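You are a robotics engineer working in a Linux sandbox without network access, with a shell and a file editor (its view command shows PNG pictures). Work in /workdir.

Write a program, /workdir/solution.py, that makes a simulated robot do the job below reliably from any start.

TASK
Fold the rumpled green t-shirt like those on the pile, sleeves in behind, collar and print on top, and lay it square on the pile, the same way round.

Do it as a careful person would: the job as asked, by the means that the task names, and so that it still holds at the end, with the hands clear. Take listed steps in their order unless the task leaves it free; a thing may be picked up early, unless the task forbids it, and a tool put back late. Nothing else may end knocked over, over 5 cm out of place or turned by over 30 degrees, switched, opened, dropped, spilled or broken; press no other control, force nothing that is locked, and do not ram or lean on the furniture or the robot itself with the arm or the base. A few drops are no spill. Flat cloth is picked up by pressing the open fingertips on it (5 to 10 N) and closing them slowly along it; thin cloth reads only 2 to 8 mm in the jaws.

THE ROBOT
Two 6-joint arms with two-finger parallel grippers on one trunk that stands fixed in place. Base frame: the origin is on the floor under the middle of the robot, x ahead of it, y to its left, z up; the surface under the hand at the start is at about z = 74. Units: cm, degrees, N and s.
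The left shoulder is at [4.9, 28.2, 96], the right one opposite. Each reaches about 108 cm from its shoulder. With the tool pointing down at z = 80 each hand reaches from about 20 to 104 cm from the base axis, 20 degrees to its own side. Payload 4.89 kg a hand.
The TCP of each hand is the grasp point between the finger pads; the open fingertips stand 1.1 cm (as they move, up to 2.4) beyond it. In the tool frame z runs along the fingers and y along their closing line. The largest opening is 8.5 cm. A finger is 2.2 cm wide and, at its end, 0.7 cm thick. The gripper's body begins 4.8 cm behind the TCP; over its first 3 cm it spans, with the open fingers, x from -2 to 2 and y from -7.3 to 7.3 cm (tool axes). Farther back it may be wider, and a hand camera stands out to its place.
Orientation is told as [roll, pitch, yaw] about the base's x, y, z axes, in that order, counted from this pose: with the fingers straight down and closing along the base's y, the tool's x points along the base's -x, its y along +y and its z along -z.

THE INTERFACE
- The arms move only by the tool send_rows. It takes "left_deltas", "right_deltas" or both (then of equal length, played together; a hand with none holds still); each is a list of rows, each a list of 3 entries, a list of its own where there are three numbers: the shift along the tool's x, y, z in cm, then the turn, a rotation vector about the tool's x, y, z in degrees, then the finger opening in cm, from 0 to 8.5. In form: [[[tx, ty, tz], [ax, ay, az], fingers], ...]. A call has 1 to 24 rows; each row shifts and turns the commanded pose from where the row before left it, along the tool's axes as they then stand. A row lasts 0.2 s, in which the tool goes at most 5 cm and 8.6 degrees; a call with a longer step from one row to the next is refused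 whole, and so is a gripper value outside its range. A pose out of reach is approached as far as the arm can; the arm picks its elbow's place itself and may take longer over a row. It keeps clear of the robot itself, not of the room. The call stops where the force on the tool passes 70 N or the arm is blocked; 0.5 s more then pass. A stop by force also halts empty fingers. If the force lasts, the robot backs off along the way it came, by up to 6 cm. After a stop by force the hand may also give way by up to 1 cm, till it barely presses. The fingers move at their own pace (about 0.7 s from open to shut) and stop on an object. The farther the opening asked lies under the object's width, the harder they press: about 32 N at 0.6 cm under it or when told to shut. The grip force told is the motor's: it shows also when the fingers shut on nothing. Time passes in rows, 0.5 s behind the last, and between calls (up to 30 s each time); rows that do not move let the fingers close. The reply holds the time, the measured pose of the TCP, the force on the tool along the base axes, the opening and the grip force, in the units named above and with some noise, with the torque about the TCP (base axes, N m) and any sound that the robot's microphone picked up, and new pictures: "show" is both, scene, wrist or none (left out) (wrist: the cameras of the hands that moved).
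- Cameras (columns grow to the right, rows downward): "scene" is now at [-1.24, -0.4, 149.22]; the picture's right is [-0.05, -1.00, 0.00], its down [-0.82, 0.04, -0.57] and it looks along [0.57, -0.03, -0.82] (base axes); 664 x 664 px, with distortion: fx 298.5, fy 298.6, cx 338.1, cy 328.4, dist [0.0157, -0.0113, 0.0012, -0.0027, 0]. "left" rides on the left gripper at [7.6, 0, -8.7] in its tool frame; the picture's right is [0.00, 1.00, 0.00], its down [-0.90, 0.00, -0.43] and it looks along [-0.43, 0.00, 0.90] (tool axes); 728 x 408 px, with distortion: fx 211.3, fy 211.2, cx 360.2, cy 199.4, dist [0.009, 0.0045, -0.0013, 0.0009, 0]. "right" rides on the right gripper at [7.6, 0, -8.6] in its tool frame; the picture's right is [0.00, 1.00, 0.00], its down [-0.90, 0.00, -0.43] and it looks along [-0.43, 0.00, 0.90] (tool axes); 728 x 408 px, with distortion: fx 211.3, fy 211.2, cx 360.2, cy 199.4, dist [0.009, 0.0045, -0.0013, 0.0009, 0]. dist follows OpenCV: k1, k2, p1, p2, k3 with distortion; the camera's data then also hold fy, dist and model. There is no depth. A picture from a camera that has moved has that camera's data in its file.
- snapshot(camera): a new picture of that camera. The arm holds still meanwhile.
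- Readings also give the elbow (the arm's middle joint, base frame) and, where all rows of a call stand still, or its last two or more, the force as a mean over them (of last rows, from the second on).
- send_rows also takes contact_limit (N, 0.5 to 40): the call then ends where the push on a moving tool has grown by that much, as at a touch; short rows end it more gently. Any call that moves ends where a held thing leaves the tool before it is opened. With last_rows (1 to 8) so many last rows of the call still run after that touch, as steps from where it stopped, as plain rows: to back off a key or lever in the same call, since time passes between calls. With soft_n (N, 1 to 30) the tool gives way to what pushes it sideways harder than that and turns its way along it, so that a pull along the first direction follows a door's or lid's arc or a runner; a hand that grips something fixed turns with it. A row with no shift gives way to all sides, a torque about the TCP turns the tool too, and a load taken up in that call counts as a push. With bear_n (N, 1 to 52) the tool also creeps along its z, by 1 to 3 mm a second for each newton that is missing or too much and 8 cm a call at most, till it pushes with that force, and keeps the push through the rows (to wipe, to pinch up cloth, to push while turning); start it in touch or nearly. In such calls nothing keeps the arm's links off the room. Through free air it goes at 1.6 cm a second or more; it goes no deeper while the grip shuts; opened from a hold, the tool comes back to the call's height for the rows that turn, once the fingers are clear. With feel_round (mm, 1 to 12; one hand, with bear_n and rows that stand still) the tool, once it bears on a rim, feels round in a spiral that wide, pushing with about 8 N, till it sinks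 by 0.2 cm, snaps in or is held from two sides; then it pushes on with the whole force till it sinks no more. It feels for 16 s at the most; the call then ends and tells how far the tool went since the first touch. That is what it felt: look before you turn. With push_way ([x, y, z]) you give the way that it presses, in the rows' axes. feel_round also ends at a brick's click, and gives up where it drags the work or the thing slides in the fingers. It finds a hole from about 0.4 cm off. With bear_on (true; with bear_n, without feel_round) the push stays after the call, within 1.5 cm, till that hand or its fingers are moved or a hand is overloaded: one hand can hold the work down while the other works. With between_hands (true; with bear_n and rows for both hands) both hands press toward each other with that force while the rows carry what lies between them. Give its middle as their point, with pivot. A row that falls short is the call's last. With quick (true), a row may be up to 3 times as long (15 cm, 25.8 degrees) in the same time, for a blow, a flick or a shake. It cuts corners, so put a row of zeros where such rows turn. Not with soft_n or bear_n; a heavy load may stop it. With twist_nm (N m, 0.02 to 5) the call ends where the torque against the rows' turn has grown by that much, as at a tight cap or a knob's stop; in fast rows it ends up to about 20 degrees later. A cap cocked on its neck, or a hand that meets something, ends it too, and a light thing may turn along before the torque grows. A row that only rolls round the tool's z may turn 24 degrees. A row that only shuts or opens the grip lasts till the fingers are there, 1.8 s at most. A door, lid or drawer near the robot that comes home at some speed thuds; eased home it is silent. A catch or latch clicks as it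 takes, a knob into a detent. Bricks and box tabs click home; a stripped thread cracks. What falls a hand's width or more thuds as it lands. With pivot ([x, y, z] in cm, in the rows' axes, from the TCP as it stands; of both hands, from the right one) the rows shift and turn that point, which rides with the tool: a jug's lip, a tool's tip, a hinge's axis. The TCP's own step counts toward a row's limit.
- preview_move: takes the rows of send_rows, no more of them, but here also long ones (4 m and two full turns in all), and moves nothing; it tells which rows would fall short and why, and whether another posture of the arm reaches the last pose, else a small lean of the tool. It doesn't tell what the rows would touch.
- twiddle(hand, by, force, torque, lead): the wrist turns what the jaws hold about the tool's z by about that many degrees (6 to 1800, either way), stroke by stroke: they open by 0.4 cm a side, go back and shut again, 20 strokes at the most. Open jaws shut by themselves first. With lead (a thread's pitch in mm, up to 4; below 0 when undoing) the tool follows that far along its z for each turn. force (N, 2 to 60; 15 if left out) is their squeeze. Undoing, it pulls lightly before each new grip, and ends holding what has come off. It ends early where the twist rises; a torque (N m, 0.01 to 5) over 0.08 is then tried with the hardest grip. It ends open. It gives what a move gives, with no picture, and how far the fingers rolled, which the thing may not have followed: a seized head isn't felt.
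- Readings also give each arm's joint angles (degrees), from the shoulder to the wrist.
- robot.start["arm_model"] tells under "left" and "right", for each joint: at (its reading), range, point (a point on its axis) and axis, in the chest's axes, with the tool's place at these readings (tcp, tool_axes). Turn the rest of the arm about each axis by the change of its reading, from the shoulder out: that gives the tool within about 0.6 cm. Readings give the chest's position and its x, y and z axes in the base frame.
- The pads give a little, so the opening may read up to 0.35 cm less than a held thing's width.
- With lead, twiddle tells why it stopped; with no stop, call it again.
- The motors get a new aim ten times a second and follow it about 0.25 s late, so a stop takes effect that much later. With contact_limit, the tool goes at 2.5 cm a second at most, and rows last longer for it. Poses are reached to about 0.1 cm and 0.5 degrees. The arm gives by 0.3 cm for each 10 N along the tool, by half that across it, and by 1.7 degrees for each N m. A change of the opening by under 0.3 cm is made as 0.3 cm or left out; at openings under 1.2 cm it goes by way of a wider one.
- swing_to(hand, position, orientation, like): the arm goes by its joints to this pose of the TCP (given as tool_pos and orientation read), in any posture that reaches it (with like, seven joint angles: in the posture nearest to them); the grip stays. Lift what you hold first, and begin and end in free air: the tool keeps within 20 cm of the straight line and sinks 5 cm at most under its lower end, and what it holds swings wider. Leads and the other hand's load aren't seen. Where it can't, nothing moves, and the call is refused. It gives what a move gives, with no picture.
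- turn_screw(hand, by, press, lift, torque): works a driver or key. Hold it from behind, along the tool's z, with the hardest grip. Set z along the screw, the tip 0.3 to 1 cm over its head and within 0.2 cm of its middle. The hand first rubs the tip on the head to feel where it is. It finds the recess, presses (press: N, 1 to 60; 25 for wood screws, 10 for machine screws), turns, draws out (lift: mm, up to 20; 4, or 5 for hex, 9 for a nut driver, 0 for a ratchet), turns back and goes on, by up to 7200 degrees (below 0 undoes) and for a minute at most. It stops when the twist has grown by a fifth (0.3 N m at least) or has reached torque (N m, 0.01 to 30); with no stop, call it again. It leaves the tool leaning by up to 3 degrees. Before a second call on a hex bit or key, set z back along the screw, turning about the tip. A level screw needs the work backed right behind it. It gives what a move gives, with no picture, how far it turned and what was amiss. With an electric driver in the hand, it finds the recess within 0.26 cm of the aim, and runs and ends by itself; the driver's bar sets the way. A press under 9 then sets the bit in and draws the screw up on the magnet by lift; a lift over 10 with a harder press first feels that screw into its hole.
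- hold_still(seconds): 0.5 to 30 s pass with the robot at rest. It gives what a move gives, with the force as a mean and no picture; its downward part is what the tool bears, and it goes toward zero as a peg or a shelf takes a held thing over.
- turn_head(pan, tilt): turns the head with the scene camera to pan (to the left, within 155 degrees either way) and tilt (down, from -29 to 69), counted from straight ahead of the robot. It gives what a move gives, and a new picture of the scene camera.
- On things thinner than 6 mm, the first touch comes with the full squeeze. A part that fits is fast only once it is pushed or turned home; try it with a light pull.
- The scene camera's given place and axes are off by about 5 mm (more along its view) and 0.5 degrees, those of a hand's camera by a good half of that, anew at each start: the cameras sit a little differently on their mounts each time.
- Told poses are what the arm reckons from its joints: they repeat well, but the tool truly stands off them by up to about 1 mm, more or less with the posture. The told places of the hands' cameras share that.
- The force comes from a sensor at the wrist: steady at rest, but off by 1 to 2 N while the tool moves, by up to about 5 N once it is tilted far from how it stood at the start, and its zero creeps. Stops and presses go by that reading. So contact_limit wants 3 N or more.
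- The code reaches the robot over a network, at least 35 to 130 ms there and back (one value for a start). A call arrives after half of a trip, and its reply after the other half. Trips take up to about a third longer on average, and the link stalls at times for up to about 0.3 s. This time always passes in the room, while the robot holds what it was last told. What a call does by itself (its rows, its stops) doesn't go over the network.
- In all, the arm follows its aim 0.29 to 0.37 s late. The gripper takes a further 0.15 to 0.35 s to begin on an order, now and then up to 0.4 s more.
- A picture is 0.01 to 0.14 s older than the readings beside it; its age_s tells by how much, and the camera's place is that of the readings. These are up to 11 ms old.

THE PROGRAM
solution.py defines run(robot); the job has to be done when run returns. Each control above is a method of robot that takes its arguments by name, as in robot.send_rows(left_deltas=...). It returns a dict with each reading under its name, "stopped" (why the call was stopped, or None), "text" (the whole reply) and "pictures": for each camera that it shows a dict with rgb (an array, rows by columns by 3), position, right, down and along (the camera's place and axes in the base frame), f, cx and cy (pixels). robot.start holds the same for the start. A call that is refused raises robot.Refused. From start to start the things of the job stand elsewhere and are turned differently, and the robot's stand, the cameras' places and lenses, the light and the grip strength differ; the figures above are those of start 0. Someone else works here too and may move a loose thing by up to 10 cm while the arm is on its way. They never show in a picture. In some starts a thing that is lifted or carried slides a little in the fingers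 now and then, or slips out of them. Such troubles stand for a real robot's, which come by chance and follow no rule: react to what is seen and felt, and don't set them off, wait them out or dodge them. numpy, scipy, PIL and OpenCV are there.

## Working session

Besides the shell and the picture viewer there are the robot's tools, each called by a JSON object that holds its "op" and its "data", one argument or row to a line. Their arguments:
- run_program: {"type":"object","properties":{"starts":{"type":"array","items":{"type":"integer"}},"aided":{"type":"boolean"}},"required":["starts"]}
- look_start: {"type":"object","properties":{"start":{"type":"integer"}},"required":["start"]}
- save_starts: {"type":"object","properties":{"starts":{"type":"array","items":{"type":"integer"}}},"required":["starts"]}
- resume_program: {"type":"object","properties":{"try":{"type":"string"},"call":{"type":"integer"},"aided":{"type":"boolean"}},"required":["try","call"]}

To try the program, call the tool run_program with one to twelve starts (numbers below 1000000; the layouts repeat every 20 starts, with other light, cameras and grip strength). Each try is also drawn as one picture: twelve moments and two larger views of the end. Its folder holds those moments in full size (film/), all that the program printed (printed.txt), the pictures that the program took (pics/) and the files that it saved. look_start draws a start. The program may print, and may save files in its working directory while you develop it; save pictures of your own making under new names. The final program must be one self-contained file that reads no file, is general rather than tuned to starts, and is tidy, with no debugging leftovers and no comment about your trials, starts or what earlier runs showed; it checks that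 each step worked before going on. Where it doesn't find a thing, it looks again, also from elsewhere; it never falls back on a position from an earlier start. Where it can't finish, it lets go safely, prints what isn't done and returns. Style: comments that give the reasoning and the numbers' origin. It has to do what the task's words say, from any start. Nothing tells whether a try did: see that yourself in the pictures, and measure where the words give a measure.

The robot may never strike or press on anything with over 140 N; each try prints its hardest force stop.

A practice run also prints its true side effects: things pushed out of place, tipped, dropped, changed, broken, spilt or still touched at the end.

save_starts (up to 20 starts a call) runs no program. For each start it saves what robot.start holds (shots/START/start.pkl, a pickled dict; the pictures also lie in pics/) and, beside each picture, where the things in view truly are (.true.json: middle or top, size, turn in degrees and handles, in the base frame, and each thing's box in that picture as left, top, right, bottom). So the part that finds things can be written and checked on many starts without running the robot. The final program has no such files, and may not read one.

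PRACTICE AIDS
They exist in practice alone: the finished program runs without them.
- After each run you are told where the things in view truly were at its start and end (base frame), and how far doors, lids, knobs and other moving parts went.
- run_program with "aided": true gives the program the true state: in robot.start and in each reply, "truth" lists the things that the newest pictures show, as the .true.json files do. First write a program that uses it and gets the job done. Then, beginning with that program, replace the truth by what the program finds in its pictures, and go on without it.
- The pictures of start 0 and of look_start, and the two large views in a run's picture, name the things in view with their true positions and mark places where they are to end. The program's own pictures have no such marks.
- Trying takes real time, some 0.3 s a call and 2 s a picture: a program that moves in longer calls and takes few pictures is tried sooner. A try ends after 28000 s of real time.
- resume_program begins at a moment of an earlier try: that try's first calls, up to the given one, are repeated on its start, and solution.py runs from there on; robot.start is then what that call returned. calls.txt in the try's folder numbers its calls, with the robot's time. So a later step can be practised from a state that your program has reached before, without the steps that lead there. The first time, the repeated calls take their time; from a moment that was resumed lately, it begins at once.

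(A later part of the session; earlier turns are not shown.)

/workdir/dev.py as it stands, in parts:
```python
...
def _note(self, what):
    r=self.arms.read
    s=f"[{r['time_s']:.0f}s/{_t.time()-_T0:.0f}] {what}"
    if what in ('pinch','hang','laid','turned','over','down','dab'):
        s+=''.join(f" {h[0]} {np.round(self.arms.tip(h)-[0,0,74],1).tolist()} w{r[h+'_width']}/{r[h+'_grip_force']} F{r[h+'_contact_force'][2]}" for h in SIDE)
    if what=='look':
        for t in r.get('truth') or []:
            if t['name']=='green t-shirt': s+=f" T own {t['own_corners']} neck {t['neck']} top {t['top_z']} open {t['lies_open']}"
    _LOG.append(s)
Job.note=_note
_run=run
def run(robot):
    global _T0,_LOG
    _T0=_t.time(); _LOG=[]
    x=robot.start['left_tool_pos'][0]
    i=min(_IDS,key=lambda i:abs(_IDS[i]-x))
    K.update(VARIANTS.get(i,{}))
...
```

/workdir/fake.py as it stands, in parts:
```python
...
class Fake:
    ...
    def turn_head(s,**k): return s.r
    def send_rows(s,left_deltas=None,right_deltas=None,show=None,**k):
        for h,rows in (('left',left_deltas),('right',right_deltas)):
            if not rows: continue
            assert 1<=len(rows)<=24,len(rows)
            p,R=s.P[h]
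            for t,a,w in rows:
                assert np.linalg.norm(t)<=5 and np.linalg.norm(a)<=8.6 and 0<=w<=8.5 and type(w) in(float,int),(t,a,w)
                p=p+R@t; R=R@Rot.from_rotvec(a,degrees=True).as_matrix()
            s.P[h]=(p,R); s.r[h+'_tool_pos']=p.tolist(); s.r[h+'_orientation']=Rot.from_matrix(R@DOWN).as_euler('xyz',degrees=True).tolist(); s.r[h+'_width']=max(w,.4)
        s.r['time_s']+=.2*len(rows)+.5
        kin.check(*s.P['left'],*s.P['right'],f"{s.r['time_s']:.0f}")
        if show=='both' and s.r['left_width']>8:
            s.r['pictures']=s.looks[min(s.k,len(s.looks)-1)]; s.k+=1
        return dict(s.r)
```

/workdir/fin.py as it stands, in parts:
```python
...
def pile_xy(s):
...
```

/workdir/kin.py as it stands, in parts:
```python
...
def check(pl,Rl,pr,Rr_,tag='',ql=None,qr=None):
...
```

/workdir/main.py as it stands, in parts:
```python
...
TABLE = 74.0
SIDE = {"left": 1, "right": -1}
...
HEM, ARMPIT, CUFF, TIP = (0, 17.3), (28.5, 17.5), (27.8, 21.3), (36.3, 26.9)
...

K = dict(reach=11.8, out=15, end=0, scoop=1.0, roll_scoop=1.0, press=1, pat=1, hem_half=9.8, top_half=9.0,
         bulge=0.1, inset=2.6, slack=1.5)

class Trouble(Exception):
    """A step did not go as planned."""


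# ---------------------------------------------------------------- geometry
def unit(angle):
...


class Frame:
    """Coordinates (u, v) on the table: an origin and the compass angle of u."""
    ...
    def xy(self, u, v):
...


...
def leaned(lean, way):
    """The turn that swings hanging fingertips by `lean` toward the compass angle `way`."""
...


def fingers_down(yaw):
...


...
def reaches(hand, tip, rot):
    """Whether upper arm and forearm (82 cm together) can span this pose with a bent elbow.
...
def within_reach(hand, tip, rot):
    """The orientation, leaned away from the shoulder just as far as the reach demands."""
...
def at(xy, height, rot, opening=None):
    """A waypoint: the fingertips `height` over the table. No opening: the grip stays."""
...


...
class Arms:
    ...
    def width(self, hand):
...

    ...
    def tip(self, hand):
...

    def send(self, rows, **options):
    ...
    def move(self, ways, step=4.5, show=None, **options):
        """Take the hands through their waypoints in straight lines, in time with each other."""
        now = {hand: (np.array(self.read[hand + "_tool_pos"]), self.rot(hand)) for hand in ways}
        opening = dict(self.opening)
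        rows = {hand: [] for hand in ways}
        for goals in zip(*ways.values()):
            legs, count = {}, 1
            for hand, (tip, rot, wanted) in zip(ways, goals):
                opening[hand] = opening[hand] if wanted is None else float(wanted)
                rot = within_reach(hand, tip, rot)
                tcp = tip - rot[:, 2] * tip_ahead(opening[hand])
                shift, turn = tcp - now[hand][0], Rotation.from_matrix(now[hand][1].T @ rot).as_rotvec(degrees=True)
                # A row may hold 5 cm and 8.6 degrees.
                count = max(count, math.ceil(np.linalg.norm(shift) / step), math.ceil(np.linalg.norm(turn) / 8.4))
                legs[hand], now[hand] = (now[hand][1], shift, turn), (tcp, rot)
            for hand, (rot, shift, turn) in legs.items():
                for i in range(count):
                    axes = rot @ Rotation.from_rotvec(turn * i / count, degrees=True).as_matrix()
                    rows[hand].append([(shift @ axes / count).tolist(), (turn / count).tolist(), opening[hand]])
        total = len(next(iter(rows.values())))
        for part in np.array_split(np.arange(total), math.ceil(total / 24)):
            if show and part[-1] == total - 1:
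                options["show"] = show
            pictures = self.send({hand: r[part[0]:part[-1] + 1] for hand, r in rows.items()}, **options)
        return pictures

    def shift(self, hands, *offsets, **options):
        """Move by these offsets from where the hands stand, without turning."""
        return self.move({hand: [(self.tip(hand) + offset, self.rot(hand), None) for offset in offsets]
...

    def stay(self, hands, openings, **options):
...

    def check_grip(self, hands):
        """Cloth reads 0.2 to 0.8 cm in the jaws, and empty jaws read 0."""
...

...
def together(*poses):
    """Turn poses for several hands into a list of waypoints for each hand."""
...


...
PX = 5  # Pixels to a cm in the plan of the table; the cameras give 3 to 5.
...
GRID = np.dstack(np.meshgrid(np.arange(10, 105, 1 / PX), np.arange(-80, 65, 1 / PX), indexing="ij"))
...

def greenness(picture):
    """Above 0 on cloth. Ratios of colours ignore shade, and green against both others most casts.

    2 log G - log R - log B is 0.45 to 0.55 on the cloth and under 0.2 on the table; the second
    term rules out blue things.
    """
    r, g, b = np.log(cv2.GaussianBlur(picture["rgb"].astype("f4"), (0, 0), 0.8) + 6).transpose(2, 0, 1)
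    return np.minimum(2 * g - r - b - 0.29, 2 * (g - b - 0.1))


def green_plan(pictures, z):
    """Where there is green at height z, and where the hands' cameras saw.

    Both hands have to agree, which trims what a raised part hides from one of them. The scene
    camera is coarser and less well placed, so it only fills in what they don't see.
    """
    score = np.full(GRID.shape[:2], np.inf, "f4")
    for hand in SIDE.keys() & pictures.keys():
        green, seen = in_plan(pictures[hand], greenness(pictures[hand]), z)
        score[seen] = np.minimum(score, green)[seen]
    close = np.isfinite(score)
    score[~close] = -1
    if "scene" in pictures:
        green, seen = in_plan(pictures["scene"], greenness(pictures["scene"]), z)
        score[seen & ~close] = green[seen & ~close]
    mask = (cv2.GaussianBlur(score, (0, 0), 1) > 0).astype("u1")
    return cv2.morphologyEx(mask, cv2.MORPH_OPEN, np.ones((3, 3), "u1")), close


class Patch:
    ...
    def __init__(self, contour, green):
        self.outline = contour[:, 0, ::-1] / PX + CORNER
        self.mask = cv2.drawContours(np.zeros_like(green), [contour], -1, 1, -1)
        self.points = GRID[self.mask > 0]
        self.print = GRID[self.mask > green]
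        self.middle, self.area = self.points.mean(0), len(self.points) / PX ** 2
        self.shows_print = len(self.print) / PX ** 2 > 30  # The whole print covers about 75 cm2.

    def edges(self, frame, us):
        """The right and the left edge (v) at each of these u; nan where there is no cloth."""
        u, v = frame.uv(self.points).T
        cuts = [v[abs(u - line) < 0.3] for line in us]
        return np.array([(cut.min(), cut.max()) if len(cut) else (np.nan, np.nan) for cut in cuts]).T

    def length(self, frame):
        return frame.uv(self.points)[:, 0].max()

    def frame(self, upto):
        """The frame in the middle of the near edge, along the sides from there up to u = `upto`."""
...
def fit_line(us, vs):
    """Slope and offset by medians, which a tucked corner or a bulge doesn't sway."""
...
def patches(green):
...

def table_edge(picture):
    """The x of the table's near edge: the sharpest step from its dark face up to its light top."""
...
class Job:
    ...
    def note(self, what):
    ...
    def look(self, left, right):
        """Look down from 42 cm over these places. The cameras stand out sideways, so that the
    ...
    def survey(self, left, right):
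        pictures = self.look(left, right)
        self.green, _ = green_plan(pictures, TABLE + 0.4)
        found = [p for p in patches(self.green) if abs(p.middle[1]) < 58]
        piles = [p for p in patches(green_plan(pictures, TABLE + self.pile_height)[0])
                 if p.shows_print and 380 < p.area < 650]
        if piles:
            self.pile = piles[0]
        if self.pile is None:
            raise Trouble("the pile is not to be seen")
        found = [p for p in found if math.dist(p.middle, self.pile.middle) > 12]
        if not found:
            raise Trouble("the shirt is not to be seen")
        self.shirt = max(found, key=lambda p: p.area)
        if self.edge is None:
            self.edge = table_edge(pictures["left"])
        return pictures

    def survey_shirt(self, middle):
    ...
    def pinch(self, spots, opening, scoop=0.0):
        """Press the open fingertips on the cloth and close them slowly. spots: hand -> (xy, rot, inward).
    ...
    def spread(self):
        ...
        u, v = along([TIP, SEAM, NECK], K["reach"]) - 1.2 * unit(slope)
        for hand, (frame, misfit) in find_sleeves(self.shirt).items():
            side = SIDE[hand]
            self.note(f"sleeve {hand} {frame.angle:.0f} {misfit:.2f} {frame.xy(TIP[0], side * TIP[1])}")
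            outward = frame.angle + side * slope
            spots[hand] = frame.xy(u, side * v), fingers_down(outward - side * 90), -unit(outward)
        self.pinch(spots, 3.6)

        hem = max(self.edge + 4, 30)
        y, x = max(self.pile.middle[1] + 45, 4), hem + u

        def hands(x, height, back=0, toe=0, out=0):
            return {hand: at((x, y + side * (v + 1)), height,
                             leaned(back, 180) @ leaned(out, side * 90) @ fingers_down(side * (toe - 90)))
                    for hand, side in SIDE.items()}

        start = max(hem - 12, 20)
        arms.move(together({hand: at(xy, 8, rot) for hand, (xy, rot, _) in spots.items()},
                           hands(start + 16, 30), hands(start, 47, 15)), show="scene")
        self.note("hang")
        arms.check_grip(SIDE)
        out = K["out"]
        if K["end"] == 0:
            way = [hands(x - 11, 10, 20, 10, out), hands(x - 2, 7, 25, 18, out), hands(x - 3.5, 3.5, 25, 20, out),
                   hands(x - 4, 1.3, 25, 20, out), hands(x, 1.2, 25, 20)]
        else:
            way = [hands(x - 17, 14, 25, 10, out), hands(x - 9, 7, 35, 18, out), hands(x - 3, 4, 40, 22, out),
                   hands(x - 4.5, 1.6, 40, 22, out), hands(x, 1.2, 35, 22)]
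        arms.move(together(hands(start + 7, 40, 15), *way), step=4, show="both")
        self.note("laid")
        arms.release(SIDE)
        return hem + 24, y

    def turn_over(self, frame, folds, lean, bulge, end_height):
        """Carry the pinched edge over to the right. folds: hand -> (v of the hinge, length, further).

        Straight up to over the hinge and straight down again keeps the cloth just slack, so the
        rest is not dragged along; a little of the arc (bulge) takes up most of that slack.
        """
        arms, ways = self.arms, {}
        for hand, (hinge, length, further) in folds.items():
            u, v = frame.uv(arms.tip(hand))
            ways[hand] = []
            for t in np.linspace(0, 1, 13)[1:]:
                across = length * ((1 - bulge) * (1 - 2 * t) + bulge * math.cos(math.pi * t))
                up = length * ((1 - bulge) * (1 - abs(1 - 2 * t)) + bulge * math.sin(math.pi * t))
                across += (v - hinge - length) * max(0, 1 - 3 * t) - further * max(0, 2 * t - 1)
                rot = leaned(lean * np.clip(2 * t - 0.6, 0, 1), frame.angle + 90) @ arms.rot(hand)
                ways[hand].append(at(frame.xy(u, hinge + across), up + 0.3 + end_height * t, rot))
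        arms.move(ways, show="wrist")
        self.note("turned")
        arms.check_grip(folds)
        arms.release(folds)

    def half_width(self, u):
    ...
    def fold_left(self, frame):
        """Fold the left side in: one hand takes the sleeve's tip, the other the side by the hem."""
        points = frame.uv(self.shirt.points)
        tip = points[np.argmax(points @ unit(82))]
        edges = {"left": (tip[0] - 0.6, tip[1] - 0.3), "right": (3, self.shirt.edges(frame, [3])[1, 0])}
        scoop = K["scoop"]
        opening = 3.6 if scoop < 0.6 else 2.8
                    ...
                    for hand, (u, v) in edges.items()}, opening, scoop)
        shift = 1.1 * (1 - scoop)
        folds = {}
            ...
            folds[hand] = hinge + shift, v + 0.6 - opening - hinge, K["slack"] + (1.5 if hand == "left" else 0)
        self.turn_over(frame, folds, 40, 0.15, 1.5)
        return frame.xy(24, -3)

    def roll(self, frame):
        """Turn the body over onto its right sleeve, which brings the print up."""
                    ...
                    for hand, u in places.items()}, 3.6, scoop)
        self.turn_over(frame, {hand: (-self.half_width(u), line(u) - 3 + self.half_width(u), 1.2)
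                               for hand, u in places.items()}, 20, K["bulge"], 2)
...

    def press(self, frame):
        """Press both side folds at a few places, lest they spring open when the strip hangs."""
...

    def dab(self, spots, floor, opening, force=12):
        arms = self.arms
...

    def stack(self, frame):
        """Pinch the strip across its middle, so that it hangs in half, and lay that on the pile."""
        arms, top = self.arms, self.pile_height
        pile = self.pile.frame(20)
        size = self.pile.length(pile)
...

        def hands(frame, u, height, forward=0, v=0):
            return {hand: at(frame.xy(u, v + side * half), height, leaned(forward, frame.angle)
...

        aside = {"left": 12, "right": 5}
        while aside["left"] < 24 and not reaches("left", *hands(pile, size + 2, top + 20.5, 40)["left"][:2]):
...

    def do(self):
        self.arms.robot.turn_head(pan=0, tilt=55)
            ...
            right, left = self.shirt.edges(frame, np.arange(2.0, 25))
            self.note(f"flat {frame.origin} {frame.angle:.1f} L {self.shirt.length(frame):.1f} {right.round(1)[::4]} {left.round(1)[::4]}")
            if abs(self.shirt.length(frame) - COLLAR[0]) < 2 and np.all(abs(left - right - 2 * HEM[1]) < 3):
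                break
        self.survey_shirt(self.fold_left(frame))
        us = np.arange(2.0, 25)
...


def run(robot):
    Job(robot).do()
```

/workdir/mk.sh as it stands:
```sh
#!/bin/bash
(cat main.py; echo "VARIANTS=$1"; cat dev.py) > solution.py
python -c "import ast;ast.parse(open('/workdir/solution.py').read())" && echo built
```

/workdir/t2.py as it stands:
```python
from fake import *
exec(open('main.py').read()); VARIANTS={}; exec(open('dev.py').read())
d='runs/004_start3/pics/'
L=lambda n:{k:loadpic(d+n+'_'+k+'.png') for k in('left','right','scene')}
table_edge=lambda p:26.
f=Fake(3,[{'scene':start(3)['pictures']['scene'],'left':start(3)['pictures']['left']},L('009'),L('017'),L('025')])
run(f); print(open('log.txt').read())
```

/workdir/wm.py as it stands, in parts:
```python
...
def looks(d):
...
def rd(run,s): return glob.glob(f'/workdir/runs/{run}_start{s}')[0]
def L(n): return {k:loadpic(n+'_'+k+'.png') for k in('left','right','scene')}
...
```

```bash
cd /workdir && ls runs/009_start14 runs/009_start14/film; cat > t.py <<'E'
import numpy as np, kin
exec(open('main.py').read())
def pose(tip,rot):
    rot=within_reach(pose.h,tip,rot); return tip-rot[:,2]*2.4,rot
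def chk(d,tag):
    a=[]
    for h in SIDE: pose.h=h; a+=pose(*d[h][:2])
    kin.check(*a,tag)
def hs(x,height,back=0,toe=0,out=0,y=4,v=16):
    return {hand: at((x, y + side * (v + 1)), height, leaned(back, 180) @ leaned(out, side * 90) @ fingers_down(side * (toe - 90))) for hand, side in SIDE.items()}
chk(hs(60,10,20,10,25,v=15.5),'10 blocked from'); chk(hs(69,7,25,18,25,v=15.5),'10 to'); chk(hs(62,7,35,18,25),'17 ok'); chk(hs(69,7,25,18,15),'std')
def hands(frame,u,height,half,al,ar,forward=0):
    return {hand: at(frame.xy(u, side * half), height, leaned(forward, frame.angle) @ leaned(al if side>0 else -ar if ar<0 else -ar*-1, frame.angle - 90) @ fingers_down(frame.angle - 90 * side)) for hand, side in SIDE.items()}
for half,al,ar in((6,12,5),(4.5,12,5),(4.5,18,5),(4.5,18,-5),(4,18,-8),(4,20,-10),(3.5,20,-12)):
    print(half,al,ar)
    for o in((29,-15),(31.4,-47.8),(46.4,-47.8)):
        f=Frame(o,1)
        if o[1]>-20: chk(hands(f,24,0,half,al,ar),' grip')
        else: chk(hands(f,25,24.6,half,al,ar,30),' over'); chk(hands(f,3,6,half,al,ar),' down')
E
python t.py
```

```text
runs/009_start14:
calls.txt
film
film.png
log.txt
pics
printed.txt
solution.py

runs/009_start14/film:
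00_0s.png
01_4s.png
02_28s.png
03_39s.png
04_62s.png
05_74s.png
06_89s.png
07_100s.png
08_129s.png
09_134s.png
10_152s.png
11_155s.png
10 blocked from        err 0.0 0.0 elb 81 72 q5 108 106 q6 -63 -58 gap 0.6 w3/w3 ymin -49.8 sh low 90 sh
10 to                  err 0.0 0.0 elb 58 46 q5 108 105 q6 -58 -53 gap 0.6 w3/w3 ymin -49.9 sh low 89 w3
17 ok                  err 0.0 0.0 elb 65 54 q5 106 102 q6 -59 -55 gap 1.6 w3/w3 ymin -49.9 sh low 88 box
std                    err 0.0 0.0 elb 62 52 q5 100 98 q6 -62 -57 gap 11.0 w3/w3 ymin -49.9 sh low 90 w3
6 12 5
 grip                  err 0.0 0.0 elb 98 120 q5 80 95 q6 -56 -79 gap 5.5 w3/w3 ymin -50.0 sh low 82 cam
 over                  err 0.0 0.0 elb 28 131 q5 107 77 q6 -41 -121 gap 4.7 w3/w2 ymin -62.6 cam low 90 sh
 down                  err 0.0 0.0 elb 54 153 q5 84 93 q6 -28 -136 gap 2.3 w3/w2 ymin -62.8 cam low 88 cam
 over                  err 0.0 0.0 elb 27 109 q5 102 82 q6 -47 -112 gap 9.3 w3/w2 ymin -64.6 w1 low 90 sh
 down                  err 0.0 0.0 elb 30 131 q5 83 94 q6 -36 -121 gap 4.7 w3/w2 ymin -62.9 w1 low 88 cam
4.5 12 5
 grip                  err 0.0 0.0 elb 96 118 q5 80 95 q6 -55 -77 gap 2.5 w3/w3 ymin -49.9 sh low 82 cam
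 over                  err 0.0 0.0 elb 27 131 q5 107 78 q6 -40 -119 gap 2.8 w3/w2 ymin -61.1 w1 low 90 sh
 down                  err 0.0 0.0 elb 50 153 q5 84 94 q6 -27 -134 gap 0.5 w3/w2 ymin -61.3 cam low 88 cam
 over                  err 0.0 0.0 elb 27 110 q5 102 83 q6 -46 -111 gap 6.6 fing/fing ymin -63.5 w1 low 90 sh
 down                  err 0.0 0.0 elb 28 132 q5 83 94 q6 -35 -119 gap 2.9 w3/w2 ymin -61.9 w1 low 88 cam
4.5 18 5
 grip                  err 0.0 0.0 elb 99 118 q5 75 95 q6 -57 -77 gap 4.0 w3/w3 ymin -49.9 sh low 81 cam
 over                  err 0.0 0.0 elb 33 131 q5 103 78 q6 -43 -119 gap 4.0 w3/w3 ymin -61.1 w1 low 90 sh
 down                  err 0.0 0.0 elb 58 153 q5 82 94 q6 -27 -134 gap 2.5 w3/w2 ymin -61.3 cam low 87 cam
 over                  err 0.0 0.0 elb 27 110 q5 97 83 q6 -48 -111 gap 6.6 fing/fing ymin -63.5 w1 low 90 sh
 down                  err 0.0 0.0 elb 35 132 q5 79 94 q6 -36 -119 gap 4.0 w3/w3 ymin -61.9 w1 low 87 cam
4.5 18 -5
 grip                  err 0.0 0.0 elb 99 118 q5 75 95 q6 -57 -77 gap 4.0 w3/w3 ymin -49.9 sh low 81 cam
 over                  err 0.0 0.0 elb 33 131 q5 103 78 q6 -43 -119 gap 4.0 w3/w3 ymin -61.1 w1 low 90 sh
 down                  err 0.0 0.0 elb 58 153 q5 82 94 q6 -27 -134 gap 2.5 w3/w2 ymin -61.3 cam low 87 cam
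 over                  err 0.0 0.0 elb 27 110 q5 97 83 q6 -48 -111 gap 6.6 fing/fing ymin -63.5 w1 low 90 sh
 down                  err 0.0 0.0 elb 35 132 q5 79 94 q6 -36 -119 gap 4.0 w3/w3 ymin -61.9 w1 low 87 cam
4 18 -8
 grip                  err 0.0 0.0 elb 99 117 q5 75 98 q6 -56 -75 gap 2.2 w3/w3 ymin -49.9 sh low 81 cam
 over                  err 0.0 0.0 elb 30 132 q5 103 82 q6 -42 -117 gap 2.2 w3/w3 ymin -60.0 w1 low 90 sh
 down                  err 0.0 0.0 elb 56 154 q5 82 96 q6 -27 -131 gap 1.1 w3/w2 ymin -60.1 cam low 87 cam
 over                  err 0.0 0.0 elb 27 110 q5 97 87 q6 -47 -109 gap 5.6 fing/fing ymin -62.1 w1 low 90 sh
 down                  err 0.0 0.0 elb 33 132 q5 79 97 q6 -35 -117 gap 2.2 w3/w3 ymin -60.6 w1 low 87 cam
4 20 -10
 grip                  err 0.0 0.0 elb 100 116 q5 73 100 q6 -57 -74 gap 2.2 w3/w3 ymin -49.9 sh low 81 cam
 over                  err 0.0 0.0 elb 34 132 q5 101 85 q6 -43 -115 gap 2.2 w3/w3 ymin -59.5 w1 low 90 sh
 down                  err 0.0 0.0 elb 59 155 q5 81 98 q6 -27 -129 gap 1.2 w3/w2 ymin -59.7 cam low 87 cam
 over                  err 0.0 0.0 elb 27 110 q5 95 89 q6 -48 -108 gap 5.5 fing/fing ymin -61.5 w1 low 90 sh
 down                  err 0.0 0.0 elb 37 133 q5 78 99 q6 -35 -116 gap 2.2 w3/w3 ymin -60.0 w1 low 87 cam
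3.5 20 -12
 grip                  err 0.0 0.0 elb 99 115 q5 73 101 q6 -56 -73 gap 0.7 w3/w3 ymin -49.9 sh low 81 cam
 over                  err 0.0 0.0 elb 32 132 q5 101 88 q6 -43 -113 gap 0.7 w3/w3 ymin -58.6 w1 low 90 sh
 down                  err 0.0 0.0 elb 57 155 q5 81 100 q6 -27 -127 gap 0.0 w3/w2 ymin -58.7 cam low 87 cam
 over                  err 0.0 0.0 elb 27 110 q5 95 92 q6 -48 -107 gap 4.5 fing/fing ymin -60.4 w1 low 90 sh
 down                  err 0.0 0.0 elb 35 133 q5 78 101 q6 -35 -114 gap 0.7 w3/w3 ymin -59.0 w1 low 87 cam
```

```bash
cd /workdir && python - <<'E'
s=open('main.py').read()
def rep(a,b,n=1):
    global s
    assert s.count(a)>=1,a
    s=s.replace(a,b)
def between(a,b,new):
    global s
    i=s.index(a); j=s.index(b,i); s=s[:i]+new+s[j:]
between('K = dict(','\n\n\nclass Trouble','''K = dict(reach=11.8, out=15, scoop=1.0, roll_scoop=1.0, pat=1, hem_half=10.1, top_half=9.1, wipe=0,
         bulge=0.1, inset=2.6, unroll=1.5, further=1.2)''')
rep('''            pictures = self.send({hand: r[part[0]:part[-1] + 1] for hand, r in rows.items()}, **options)
''','''            pictures = self.send({hand: r[part[0]:part[-1] + 1] for hand, r in rows.items()}, **options)
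        for hand in ways:
            if math.dist(self.read[hand + "_tool_pos"], now[hand][0]) > 2:
                raise Trouble(f"the {hand} hand fell short: {self.read['text'][:400]}")
''')
between('def greenness(picture):','def green_plan','''def greenness(picture):
    """Above 0 on green cloth, and not on its print.

    Ratios of colours ignore shade. 2 log G - log R - log B is 0.4 to 0.55 on the cloth, by the
    camera's cast, and 0.38 less on the table, so the bar is set from the cloth in the picture.
    The other terms rule out blue things and the print, which is nearly twice as light.
    """
    r, g, b = np.log(cv2.GaussianBlur(picture["rgb"].astype("f4"), (0, 0), 0.8) + 6).transpose(2, 0, 1)
    green, yellow = 2 * g - r - b, g - b
    sure = (green > 0.32) & (yellow > 0.2) & (g > 3.8)
    if sure.sum() < 300:
        return np.full_like(g, -1)
    return np.minimum.reduce([green - np.median(green[sure]) + 0.21, 2 * (yellow - np.median(yellow[sure]) + 0.18),
                              0.6 * (np.median(g[sure]) + 0.38 - g)]).astype("f4")


''')
rep('''len(self.print) / PX ** 2 > 30  # The whole print covers about 75 cm2.''','''len(self.print) / PX ** 2 > 25  # The whole print covers about 75 cm2.''')
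rep('''    def length(self, frame):''','''    def box(self):
        """The frame in the middle of the tightest rectangle round it, and that one's length and width."""
        angle = (cv2.minAreaRect(self.outline.astype("f4"))[2] + 45) % 90 - 45
        uv = Frame((0, 0), angle).uv(self.outline)
        return Frame(Frame((0, 0), angle).xy(*(uv.max(0) + uv.min(0)) / 2), angle), np.ptp(uv, axis=0)

    def length(self, frame):''')
rep('table_edge(pictures["left"])','table_edge(pictures["scene"])')
rep('green_plan(pictures, TABLE + self.pile_height)','green_plan(pictures, TABLE + self.pile_height - 1)')
rep('hem = max(self.edge + 4, 30)','hem = max(self.edge + 4.5, 30)')
between('        if K["end"] == 0:','        arms.move(together(hands(start + 7','''        way = [hands(x - 11, 10, 20, 10, out), hands(x - 2, 7, 25, 18, out), hands(x - 3.5, 3.5, 25, 20, out),
               hands(x - 4, 1.3, 25, 20, out), hands(x, 1.2, 25, 20)]
''')
rep('''    def turn_over(''','''    def smooth_sleeve(self, frame, hand):
        """Stroke a rucked sleeve out to its cuff, while the other hand holds the shirt down."""
        arms, side = self.arms, SIDE[hand]
        other = "right" if hand == "left" else "left"
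        rot = fingers_down(frame.angle + side * (25 - 90))
        root = frame.xy(37, side * 15)
        hold = frame.xy(38, -side * 9), fingers_down(frame.angle + side * 90)
        arms.move({hand: [at(root, height, rot, 4.0) for height in (6, 1)],
                   other: [at(hold[0], height, hold[1], 4.0) for height in (6, 1)]})
        arms.stay([other], [4.0] * 4, bear_n=12, bear_on=True)
        stroke = (np.append(unit(frame.angle + side * 112), 0) @ arms.rot(hand)).tolist()
        arms.send({hand: [[[0, 0, 0], [0, 0, 0], 4.0]] * 3 + [[stroke, [0, 0, 0], 4.0]] * 13}, bear_n=K["wipe"])
        self.note("dab")
        arms.shift(SIDE, (0, 0, 6))

    def turn_over(''')
between('        shift = 1.1 * (1 - scoop)','        self.turn_over(frame, folds, 40','''        shift = 1.1 * (1 - scoop) ** 2
        folds = {}
        for hand, (u, v) in edges.items():
            hinge = self.half_width(u) - (K["unroll"] if hand == "right" else 0.6 * (1 - K["roll_scoop"]))
            folds[hand] = hinge + shift, v + 0.6 - opening - hinge, 0 if hand == "left" else -1.4
''')
rep('+ self.half_width(u), 1.2)','+ self.half_width(u), K["further"])')
between('    def press(self, frame):','    def dab(','')
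between('        pile = self.pile.frame(20)','        def hands(frame, u, height, forward','''        pile, size = self.pile.box()
        self.note(f"pile {pile.origin.round(1)} {pile.angle:.1f} {size.round(1)} {self.pile.middle.round(1)}")
        u, v = frame.uv(self.shirt.points).T
        u = np.percentile(u[abs(v) < 2], 50) - 0.4
        right, left = np.median(self.shirt.edges(frame, [u - 2, u, u + 2]), axis=1)
        half = (left - right) / 2 - K["inset"]

''')
between('        aside = {"left": 12','    def do(self):','''        aside = {"left": max(12, math.degrees(math.asin((17.5 - 2 * half) / 26.6))), "right": 0 if half < 6.5 else 4}
        while aside["left"] < 24 and not reaches("left", *hands(pile, 13.5, top + 20.5, 40)["left"][:2]):
            aside["left"] += 2
        self.note(f"aside {aside} u {u:.1f}")
        grip = hands(frame, u, 0, v=(left + right) / 2)
        self.pinch({hand: (tip[:2], rot, np.zeros(2)) for hand, (tip, rot, _) in grip.items()}, 6.0)
        arms.move(together(*(hands(frame, u, height, v=(left + right) / 2) for height in (8, 29))), step=3, show="scene")
        arms.check_grip(SIDE)
        forward = next((f for f in (20, 30) if reaches("left", *hands(pile, 13.5, top + 20.5, f)["left"][:2])), 40)
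        arms.move(together(hands(pile, 13.5, top + 25, forward)), step=3, show="both")
        self.note("over")
        arms.check_grip(SIDE)
        arms.move(together(hands(pile, 13.5, top + 20.5, forward), hands(pile, 7.5, top + 19.5, forward),
                           hands(pile, 0, top + 14.5, forward / 2), hands(pile, -6, top + 7, 5),
                           hands(pile, -9.3, top + 1.8)), step=2.5)
        self.note("down")
        arms.stay(SIDE, [3])
        arms.move(together(hands(pile, -12.2, top + 2.8), hands(pile, -12.7, top + 6), hands(pile, -12.7, top + 12)), step=2)
        self.look(pile.xy(0, 20), pile.xy(0, -2))
        self.inspect(pile)
        if K["pat"]:
            for v in (6.5, 0, -6.5):
                self.dab({"right": (pile.xy(-10.3, v), fingers_down(pile.angle))}, top + 1.5, 3, 8)
            arms.shift(["right"], (0, 0, 8))
            self.look(pile.xy(0, 20), pile.xy(0, -2))
            self.inspect(pile)

    def inspect(self, pile):
        pass

''')
between('        self.survey_shirt(self.fold_left(frame))','\n\ndef run(','''        if K["wipe"]:
            for hand in SIDE:
                self.smooth_sleeve(frame, hand)
            self.survey_shirt(middle)
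            frame = self.shirt.frame(25)
        self.survey_shirt(self.fold_left(frame))
        us = np.arange(2.0, 25)
        slope, offset = fit_line(us, self.shirt.edges(frame, us)[0])
        frame = Frame(frame.xy(0, offset + HEM[1]), frame.angle + math.degrees(math.atan(slope)))
        self.note(f"half {frame.origin.round(1)} {frame.angle:.1f} {self.shirt.edges(frame, np.arange(2, 45, 6)).round(1).tolist()}")
        middle = self.roll(frame)
        self.survey(middle + (0, 0), self.pile.middle + (0, 4))
        frame = self.shirt.frame(42)
        self.note(f"strip {frame.origin.round(1)} {frame.angle:.1f} L {self.shirt.length(frame):.1f} print {frame.uv(self.shirt.print).mean(0).round(1)} "
                  f"{np.diff(self.shirt.edges(frame, np.arange(2, 45, 6)), axis=0).round(1).tolist()}")
        self.stack(frame)
''')
rep('{frame.origin} {frame.angle:.1f} L {self.shirt.length(frame):.1f} {right','{frame.origin.round(1)} {frame.angle:.1f} L {self.shirt.length(frame):.1f} {right')
open('main.py','w').write(s)
d=open('dev.py').read()
d=d.replace("Job.note=_note\n","""Job.note=_note
def _inspect(self,pile):
    a=self.arms; rot=leaned(60,-90)@fingers_down(0); xy=pile.xy(4.6,31)
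    a.move({'left':[at(xy,25,fingers_down(0),0),at(xy,15,rot),at(xy,5,rot)]},show='wrist')
    a.move({'left':[at(xy,15,rot),at(xy,25,fingers_down(0))]})
Job.inspect=_inspect
""").replace("open {t['lies_open']}","open {t['lies_open']} c {[c[:2] for c in t['corners']]}")
open('dev.py','w').write(d)
E
cat > t.py <<'E'
from fin import *
exec(open('main.py').read())
for s in (5,10,11,6,8,0,13,14,17,2,3,7):
    ls=looks(rd('009',s)); out=f'{s:2d}'
    for i in (0,1,3):
        if i>=len(ls): continue
        P=L(ls[i])
        for p in patches(green_plan(P,77.1)[0]):
            if p.shows_print and p.area<650:
                f,sz=p.box(); out+=f' | {(f.origin-pile_xy(s)).round(1)} {f.angle:4.1f} {sz.round(1)} A{p.area:.0f} p{len(p.print)/25:.0f}'
        if i==1:
            sh=max(patches(green_plan(P,74.4)[0]),key=lambda p:p.area); f=sh.frame(25); out+=f' W{np.median(np.diff(sh.edges(f,np.arange(2,25)),axis=0)):.1f} {f.angle:.1f} p{len(sh.print)/25:.0f}'
    print(out)
E
python t.py
```

```text
 5 | [ 1.  -0.1]  1.1 [23.9 20.6] A456 p78 | [1.  0.7]  1.1 [23.9 22.4] A495 p78 W35.2 0.0 p0 | [ 0.4 -1. ]  0.0 [22.8 20.8] A415 p54
10 | [ 1.4 -0.3]  2.9 [24.4 23.1] A515 p80
11 | [-0.5  0.9]  1.2 [24.1 21.5] A477 p71 | [-0.5  1.4]  1.3 [24.1 22.2] A493 p79 W34.2 0.5 p0 | [-0.5  1.4]  1.1 [24.1 22.2] A493 p82
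 6 | [-0.5  1.6]  0.0 [24.2 20.8] A454 p72 | [-0.7  2.2]  1.1 [23.7 22.1] A482 p78 W35.0 1.4 p0 | [0.1 0.6]  0.0 [22.6 20.8] A411 p51
 8 | [0.2 0.6]  1.5 [24.1 20.8] A464 p73 | [0.  1.4]  1.1 [24.1 22.5] A501 p78 W35.2 1.4 p0 | [ 0.3 -0.4]  0.0 [23.  20.8] A417 p51
 0 | [ 0.4 -0.2]  1.7 [23.8 21.8] A448 p50
13 | [-0.3  0.5]  0.0 [25.4 20.6] A424 p44
14 | [-0.5  0.9]  0.0 [25.  19.8] A422 p50 | [-1.3  1.2]  0.0 [23.4 20.4] A452 p72 W35.2 0.0 p0 | [ 0.1 -0.3]  0.0 [23. 21.] A423 p52
17 | [ 0.1 -0.6]  3.1 [24.2 21.9] A474 p57 | [ 0.1 -0.1]  1.3 [24.3 22.4] A509 p79 W36.2 -0.5 p0 | [ 0.2 -0.4]  0.0 [22.8 20.8] A417 p50
 2 | [-0.6  0.5]  0.0 [26. 21.] A444 p54
 3 | [-0.1 -0.1]  2.5 [24.3 21.4] A462 p53 | [-0.   0.4]  0.6 [24.4 21.8] A496 p75 W34.8 -0.5 p0 | [-0.1 -0.2]  0.0 [23.  20.8] A417 p51
 7
```

```bash
cd /workdir && cat > t.py <<'E'
from fin import *
exec(open('main.py').read())
ims=[]
for s in (7,0,13):
    P=L(looks(rd('009',s))[0]); g,cl=green_plan(P,77.1)
    print([(round(p.area),round(len(p.print)/25),p.middle.round()) for p in patches(g)])
    ims.append((g*200+cl*50).astype('u1')[::-1,::-1][120:,150:650])
cv2.imwrite('v/a.png',np.hstack(ims))
E
python t.py
```

```text
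[(364, 0, array([ 50., -37.])), (1176, 0, array([54.,  1.]))]
[(448, 50, array([ 45., -38.])), (1170, 0, array([47., -0.]))]
[(1184, 0, array([56.,  8.])), (424, 44, array([ 44., -37.]))]
```

View /workdir/v/a.png

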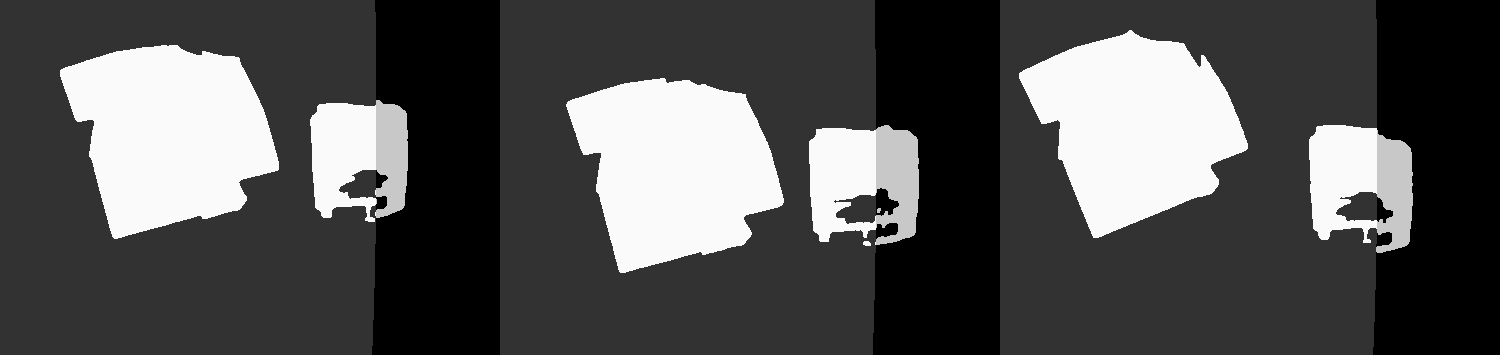

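```bash
cd /workdir && python - <<'E'
s=open('main.py').read()
def between(a,b,new):
    global s
    i=s.index(a); j=s.index(b,i); s=s[:i]+new+s[j:]
between('        self.mask = cv2.drawContours(np.zeros_like(green)','    def edges(','''        self.mask = cv2.drawContours(np.zeros_like(green), [contour], -1, 1, -1)
        # On a folded shirt the print runs up to the fold, so it is sought within the hull.
        hull = cv2.drawContours(np.zeros_like(green), [cv2.convexHull(contour)], -1, 1, -1)
        self.print = GRID[cv2.erode(hull, np.ones((3 * PX, 3 * PX), "u1")) > green]
        self.points = GRID[self.mask > 0]
        self.middle, self.area = GRID[hull > 0].mean(0), len(self.points) / PX ** 2
        self.shows_print = len(self.print) / PX ** 2 > 25  # The whole print covers about 75 cm2.

''')
s=s.replace('if p.shows_print and 380 < p.area < 650]','if p.shows_print and all(abs(p.box()[1] - 23) < 6)]')
open('main.py','w').write(s)
E
sed -i 's/^    def send_rows(s,left_deltas=None,right_deltas=None,show=None,\*\*k):/&\n        s.r["text"]=""/' fake.py
sed -i 's/VARIANTS={}/VARIANTS={3:dict(wipe=3,inset=5)}/; s/L(.009.),L(.017.)/L("009"),L("009"),L("017")/' t2.py
python t2.py > t2.out; grep -v '^[0-9]' t2.out | cut -c1-200 | tail -32; awk '/^[0-9]/{print $1,$3,$4,$15,$16,$18,$21}' t2.out | sort -k4 -n | head -8;  awk '/^[0-9]/ && ($3>0.3||$4>0.3)' t2.out
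```

```text
ile "<string>", line 116, in send
  File "/workdir/fake.py", line 23, in send_rows
    s.r['time_s']+=.2*len(rows)+.5
                      ~~~^^^^^^
TypeError: object of type 'NoneType' has no len()

layout 3 {'wipe': 3, 'inset': 5}
[3s/0] look
[3s/0] sleeve left -2 0.42 [68.34481241 25.7612915 ]
[3s/0] sleeve right -39 0.24 [ 52.37860132 -19.51806323]
[5s/1] changed 0.0
[10s/1] pinch l [72.7, 14.7, 0.9] w0.4/0.1 F0.0 r [62.9, -14.1, 0.9] w0.4/0.1 F0.0
[14s/1] hang l [20.0, 21.0, 47.0] w0.4/0.1 F0.0 r [20.0, -13.0, 47.0] w0.4/0.1 F0.0
[19s/1] laid l [71.5, 21.0, 1.2] w0.4/0.1 F0.0 r [71.5, -13.0, 1.2] w0.4/0.1 F0.0
[23s/1] look
[23s/1] flat [36.5  7.5] 1.2 L 47.8 [-17.4 -17.3 -17.3 -17.4 -17.3 -17.4] [17.4 17.4 17.3 17.4 17.3 17.4]
Traceback (most recent call last):
  File "<string>", line 29, in run
  File "<string>", line 591, in run
  File "<string>", line 574, in do
  File "<string>", line 452, in smooth_sleeve
  File "<string>", line 116, in send
  File "/workdir/fake.py", line 23, in send_rows
    s.r['time_s']+=.2*len(rows)+.5
                      ~~~^^^^^^
TypeError: object of type 'NoneType' has no len()


25 0.0 0.0 15.8 w3/w3 -49.9 85
27 0.0 0.0 15.8 w3/w3 -49.9 85
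23 0.0 0.0 17.8 w3/w3 -49.9 90
10 0.0 0.0 19.8 grip/box -49.9 85
5 0.0 0.0 19.8 grip/box -49.9 90
7 0.0 0.0 19.8 grip/box -49.9 85
3 0.0 0.0 23.8 w3/w3 -50.0 90
14 0.0 0.0 25.9 w3/w3 -54.7 90
```

```bash
cd /workdir && sed -i "s/+=.2\*len(rows)+.5/+=.2*len(left_deltas or right_deltas)+.5/" fake.py
python t2.py > t2.out; grep -v '^[0-9]' t2.out | cut -c1-200 | tail -22; awk '/^[0-9]/{print $1,$3,$4,$15,$16,$18,$21}' t2.out | sort -k4 -n | head -8;  awk '/^[0-9]/ && ($3>0.3||$4>0.3)' t2.out
```

```text
[44s/1] changed 0.0
[50s/1] pinch l [72.5, 32.1, 1.0] w0.4/0.1 F0.0 r [39.2, 22.8, 1.0] w0.4/0.1 F0.0
[52s/1] turned l [73.1, 3.1, 1.8] w0.4/0.1 F0.0 r [39.5, 10.8, 1.8] w0.4/0.1 F0.0
[57s/2] look
[57s/2] half [36.5  8.8] -0.6 [[-17.4, -17.4, -17.3, -17.4, -17.2, -24.5, -24.5, -13.6], [10.0, 10.0, 10.1, 10.2, 10.4, 10.3, 10.6, 12.0]]
[60s/2] changed 0.0
[67s/2] pinch l [75.6, 16.0, 0.9] w0.4/0.1 F0.0 r [40.6, 15.8, 0.9] w0.4/0.1 F0.0
[70s/2] turned l [75.2, -18.8, 2.3] w0.4/0.1 F0.0 r [40.2, -19.4, 2.3] w0.4/0.1 F0.0
[74s/2] look
[74s/2] strip [ 36.6 -10.8] -0.5 L 49.1 print [30.2  0.9] [[20.8, 20.6, 20.6, 20.4, 20.6, 20.6, 20.8, 20.8]]
[74s/2] pile [ 48.1 -42.6] 0.0 [23.8 21.6] [ 48.2 -42.5]
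[74s/2] aside {'left': 15.024107830976556, 'right': 0} u 23.4
[77s/3] changed 0.0
[82s/3] pinch l [60.0, -5.7, 0.5] w0.4/0.1 F0.0 r [59.9, -16.2, 0.5] w0.4/0.1 F0.0
[88s/3] over l [61.6, -37.3, 29.1] w0.4/0.1 F0.0 r [61.6, -47.9, 29.1] w0.4/0.1 F0.0
[91s/3] down l [38.8, -37.3, 5.9] w0.4/0.1 F0.0 r [38.8, -47.9, 5.9] w0.4/0.1 F0.0
[96s/3] look
[108s/3] dab l [52.7, -11.6, 25.0] w0.4/0.1 F0.0 r [37.8, -36.1, 6.6] w3.0/0.1 F0.0
[111s/3] dab l [52.7, -11.6, 25.0] w0.4/0.1 F0.0 r [37.8, -42.6, 6.6] w3.0/0.1 F0.0
[114s/3] dab l [52.7, -11.6, 25.0] w0.4/0.1 F0.0 r [37.8, -49.1, 6.6] w3.0/0.1 F0.0
[118s/3] look

94 0.0 0.0 5.5 w3/w2 -58.1 90
77 0.0 0.0 6.0 w3/w3 -50.0 88
78 0.0 0.0 6.0 w3/w3 -50.0 82
82 0.0 0.0 6.0 w3/w3 -50.0 82
85 0.0 0.0 6.1 w3/w3 -50.0 90
91 0.0 0.0 6.1 w3/w3 -58.2 88
92 0.0 0.0 6.1 w3/w3 -58.2 88
88 0.0 0.0 6.7 w3/w3 -61.2 90
```

```bash
cd /workdir && ./mk.sh "{5:dict(inset=2.6,wipe=3),10:dict(inset=4,scoop=.5,roll_scoop=.5),11:dict(inset=5,wipe=3,scoop=0,roll_scoop=0),6:dict(inset=6,wipe=4.5),8:dict(inset=5,scoop=0,roll_scoop=0),0:dict(inset=4,wipe=3,roll_scoop=0),13:dict(inset=5,scoop=.5,roll_scoop=.5),14:dict(inset=6,wipe=2,scoop=0,roll_scoop=.5),17:dict(inset=5,wipe=3),2:dict(inset=4,wipe=3,scoop=0,roll_scoop=0),3:dict(inset=5.5,scoop=.5),7:dict(inset=2.6,wipe=3,scoop=.5,roll_scoop=.5)}"
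```

```text
built
```

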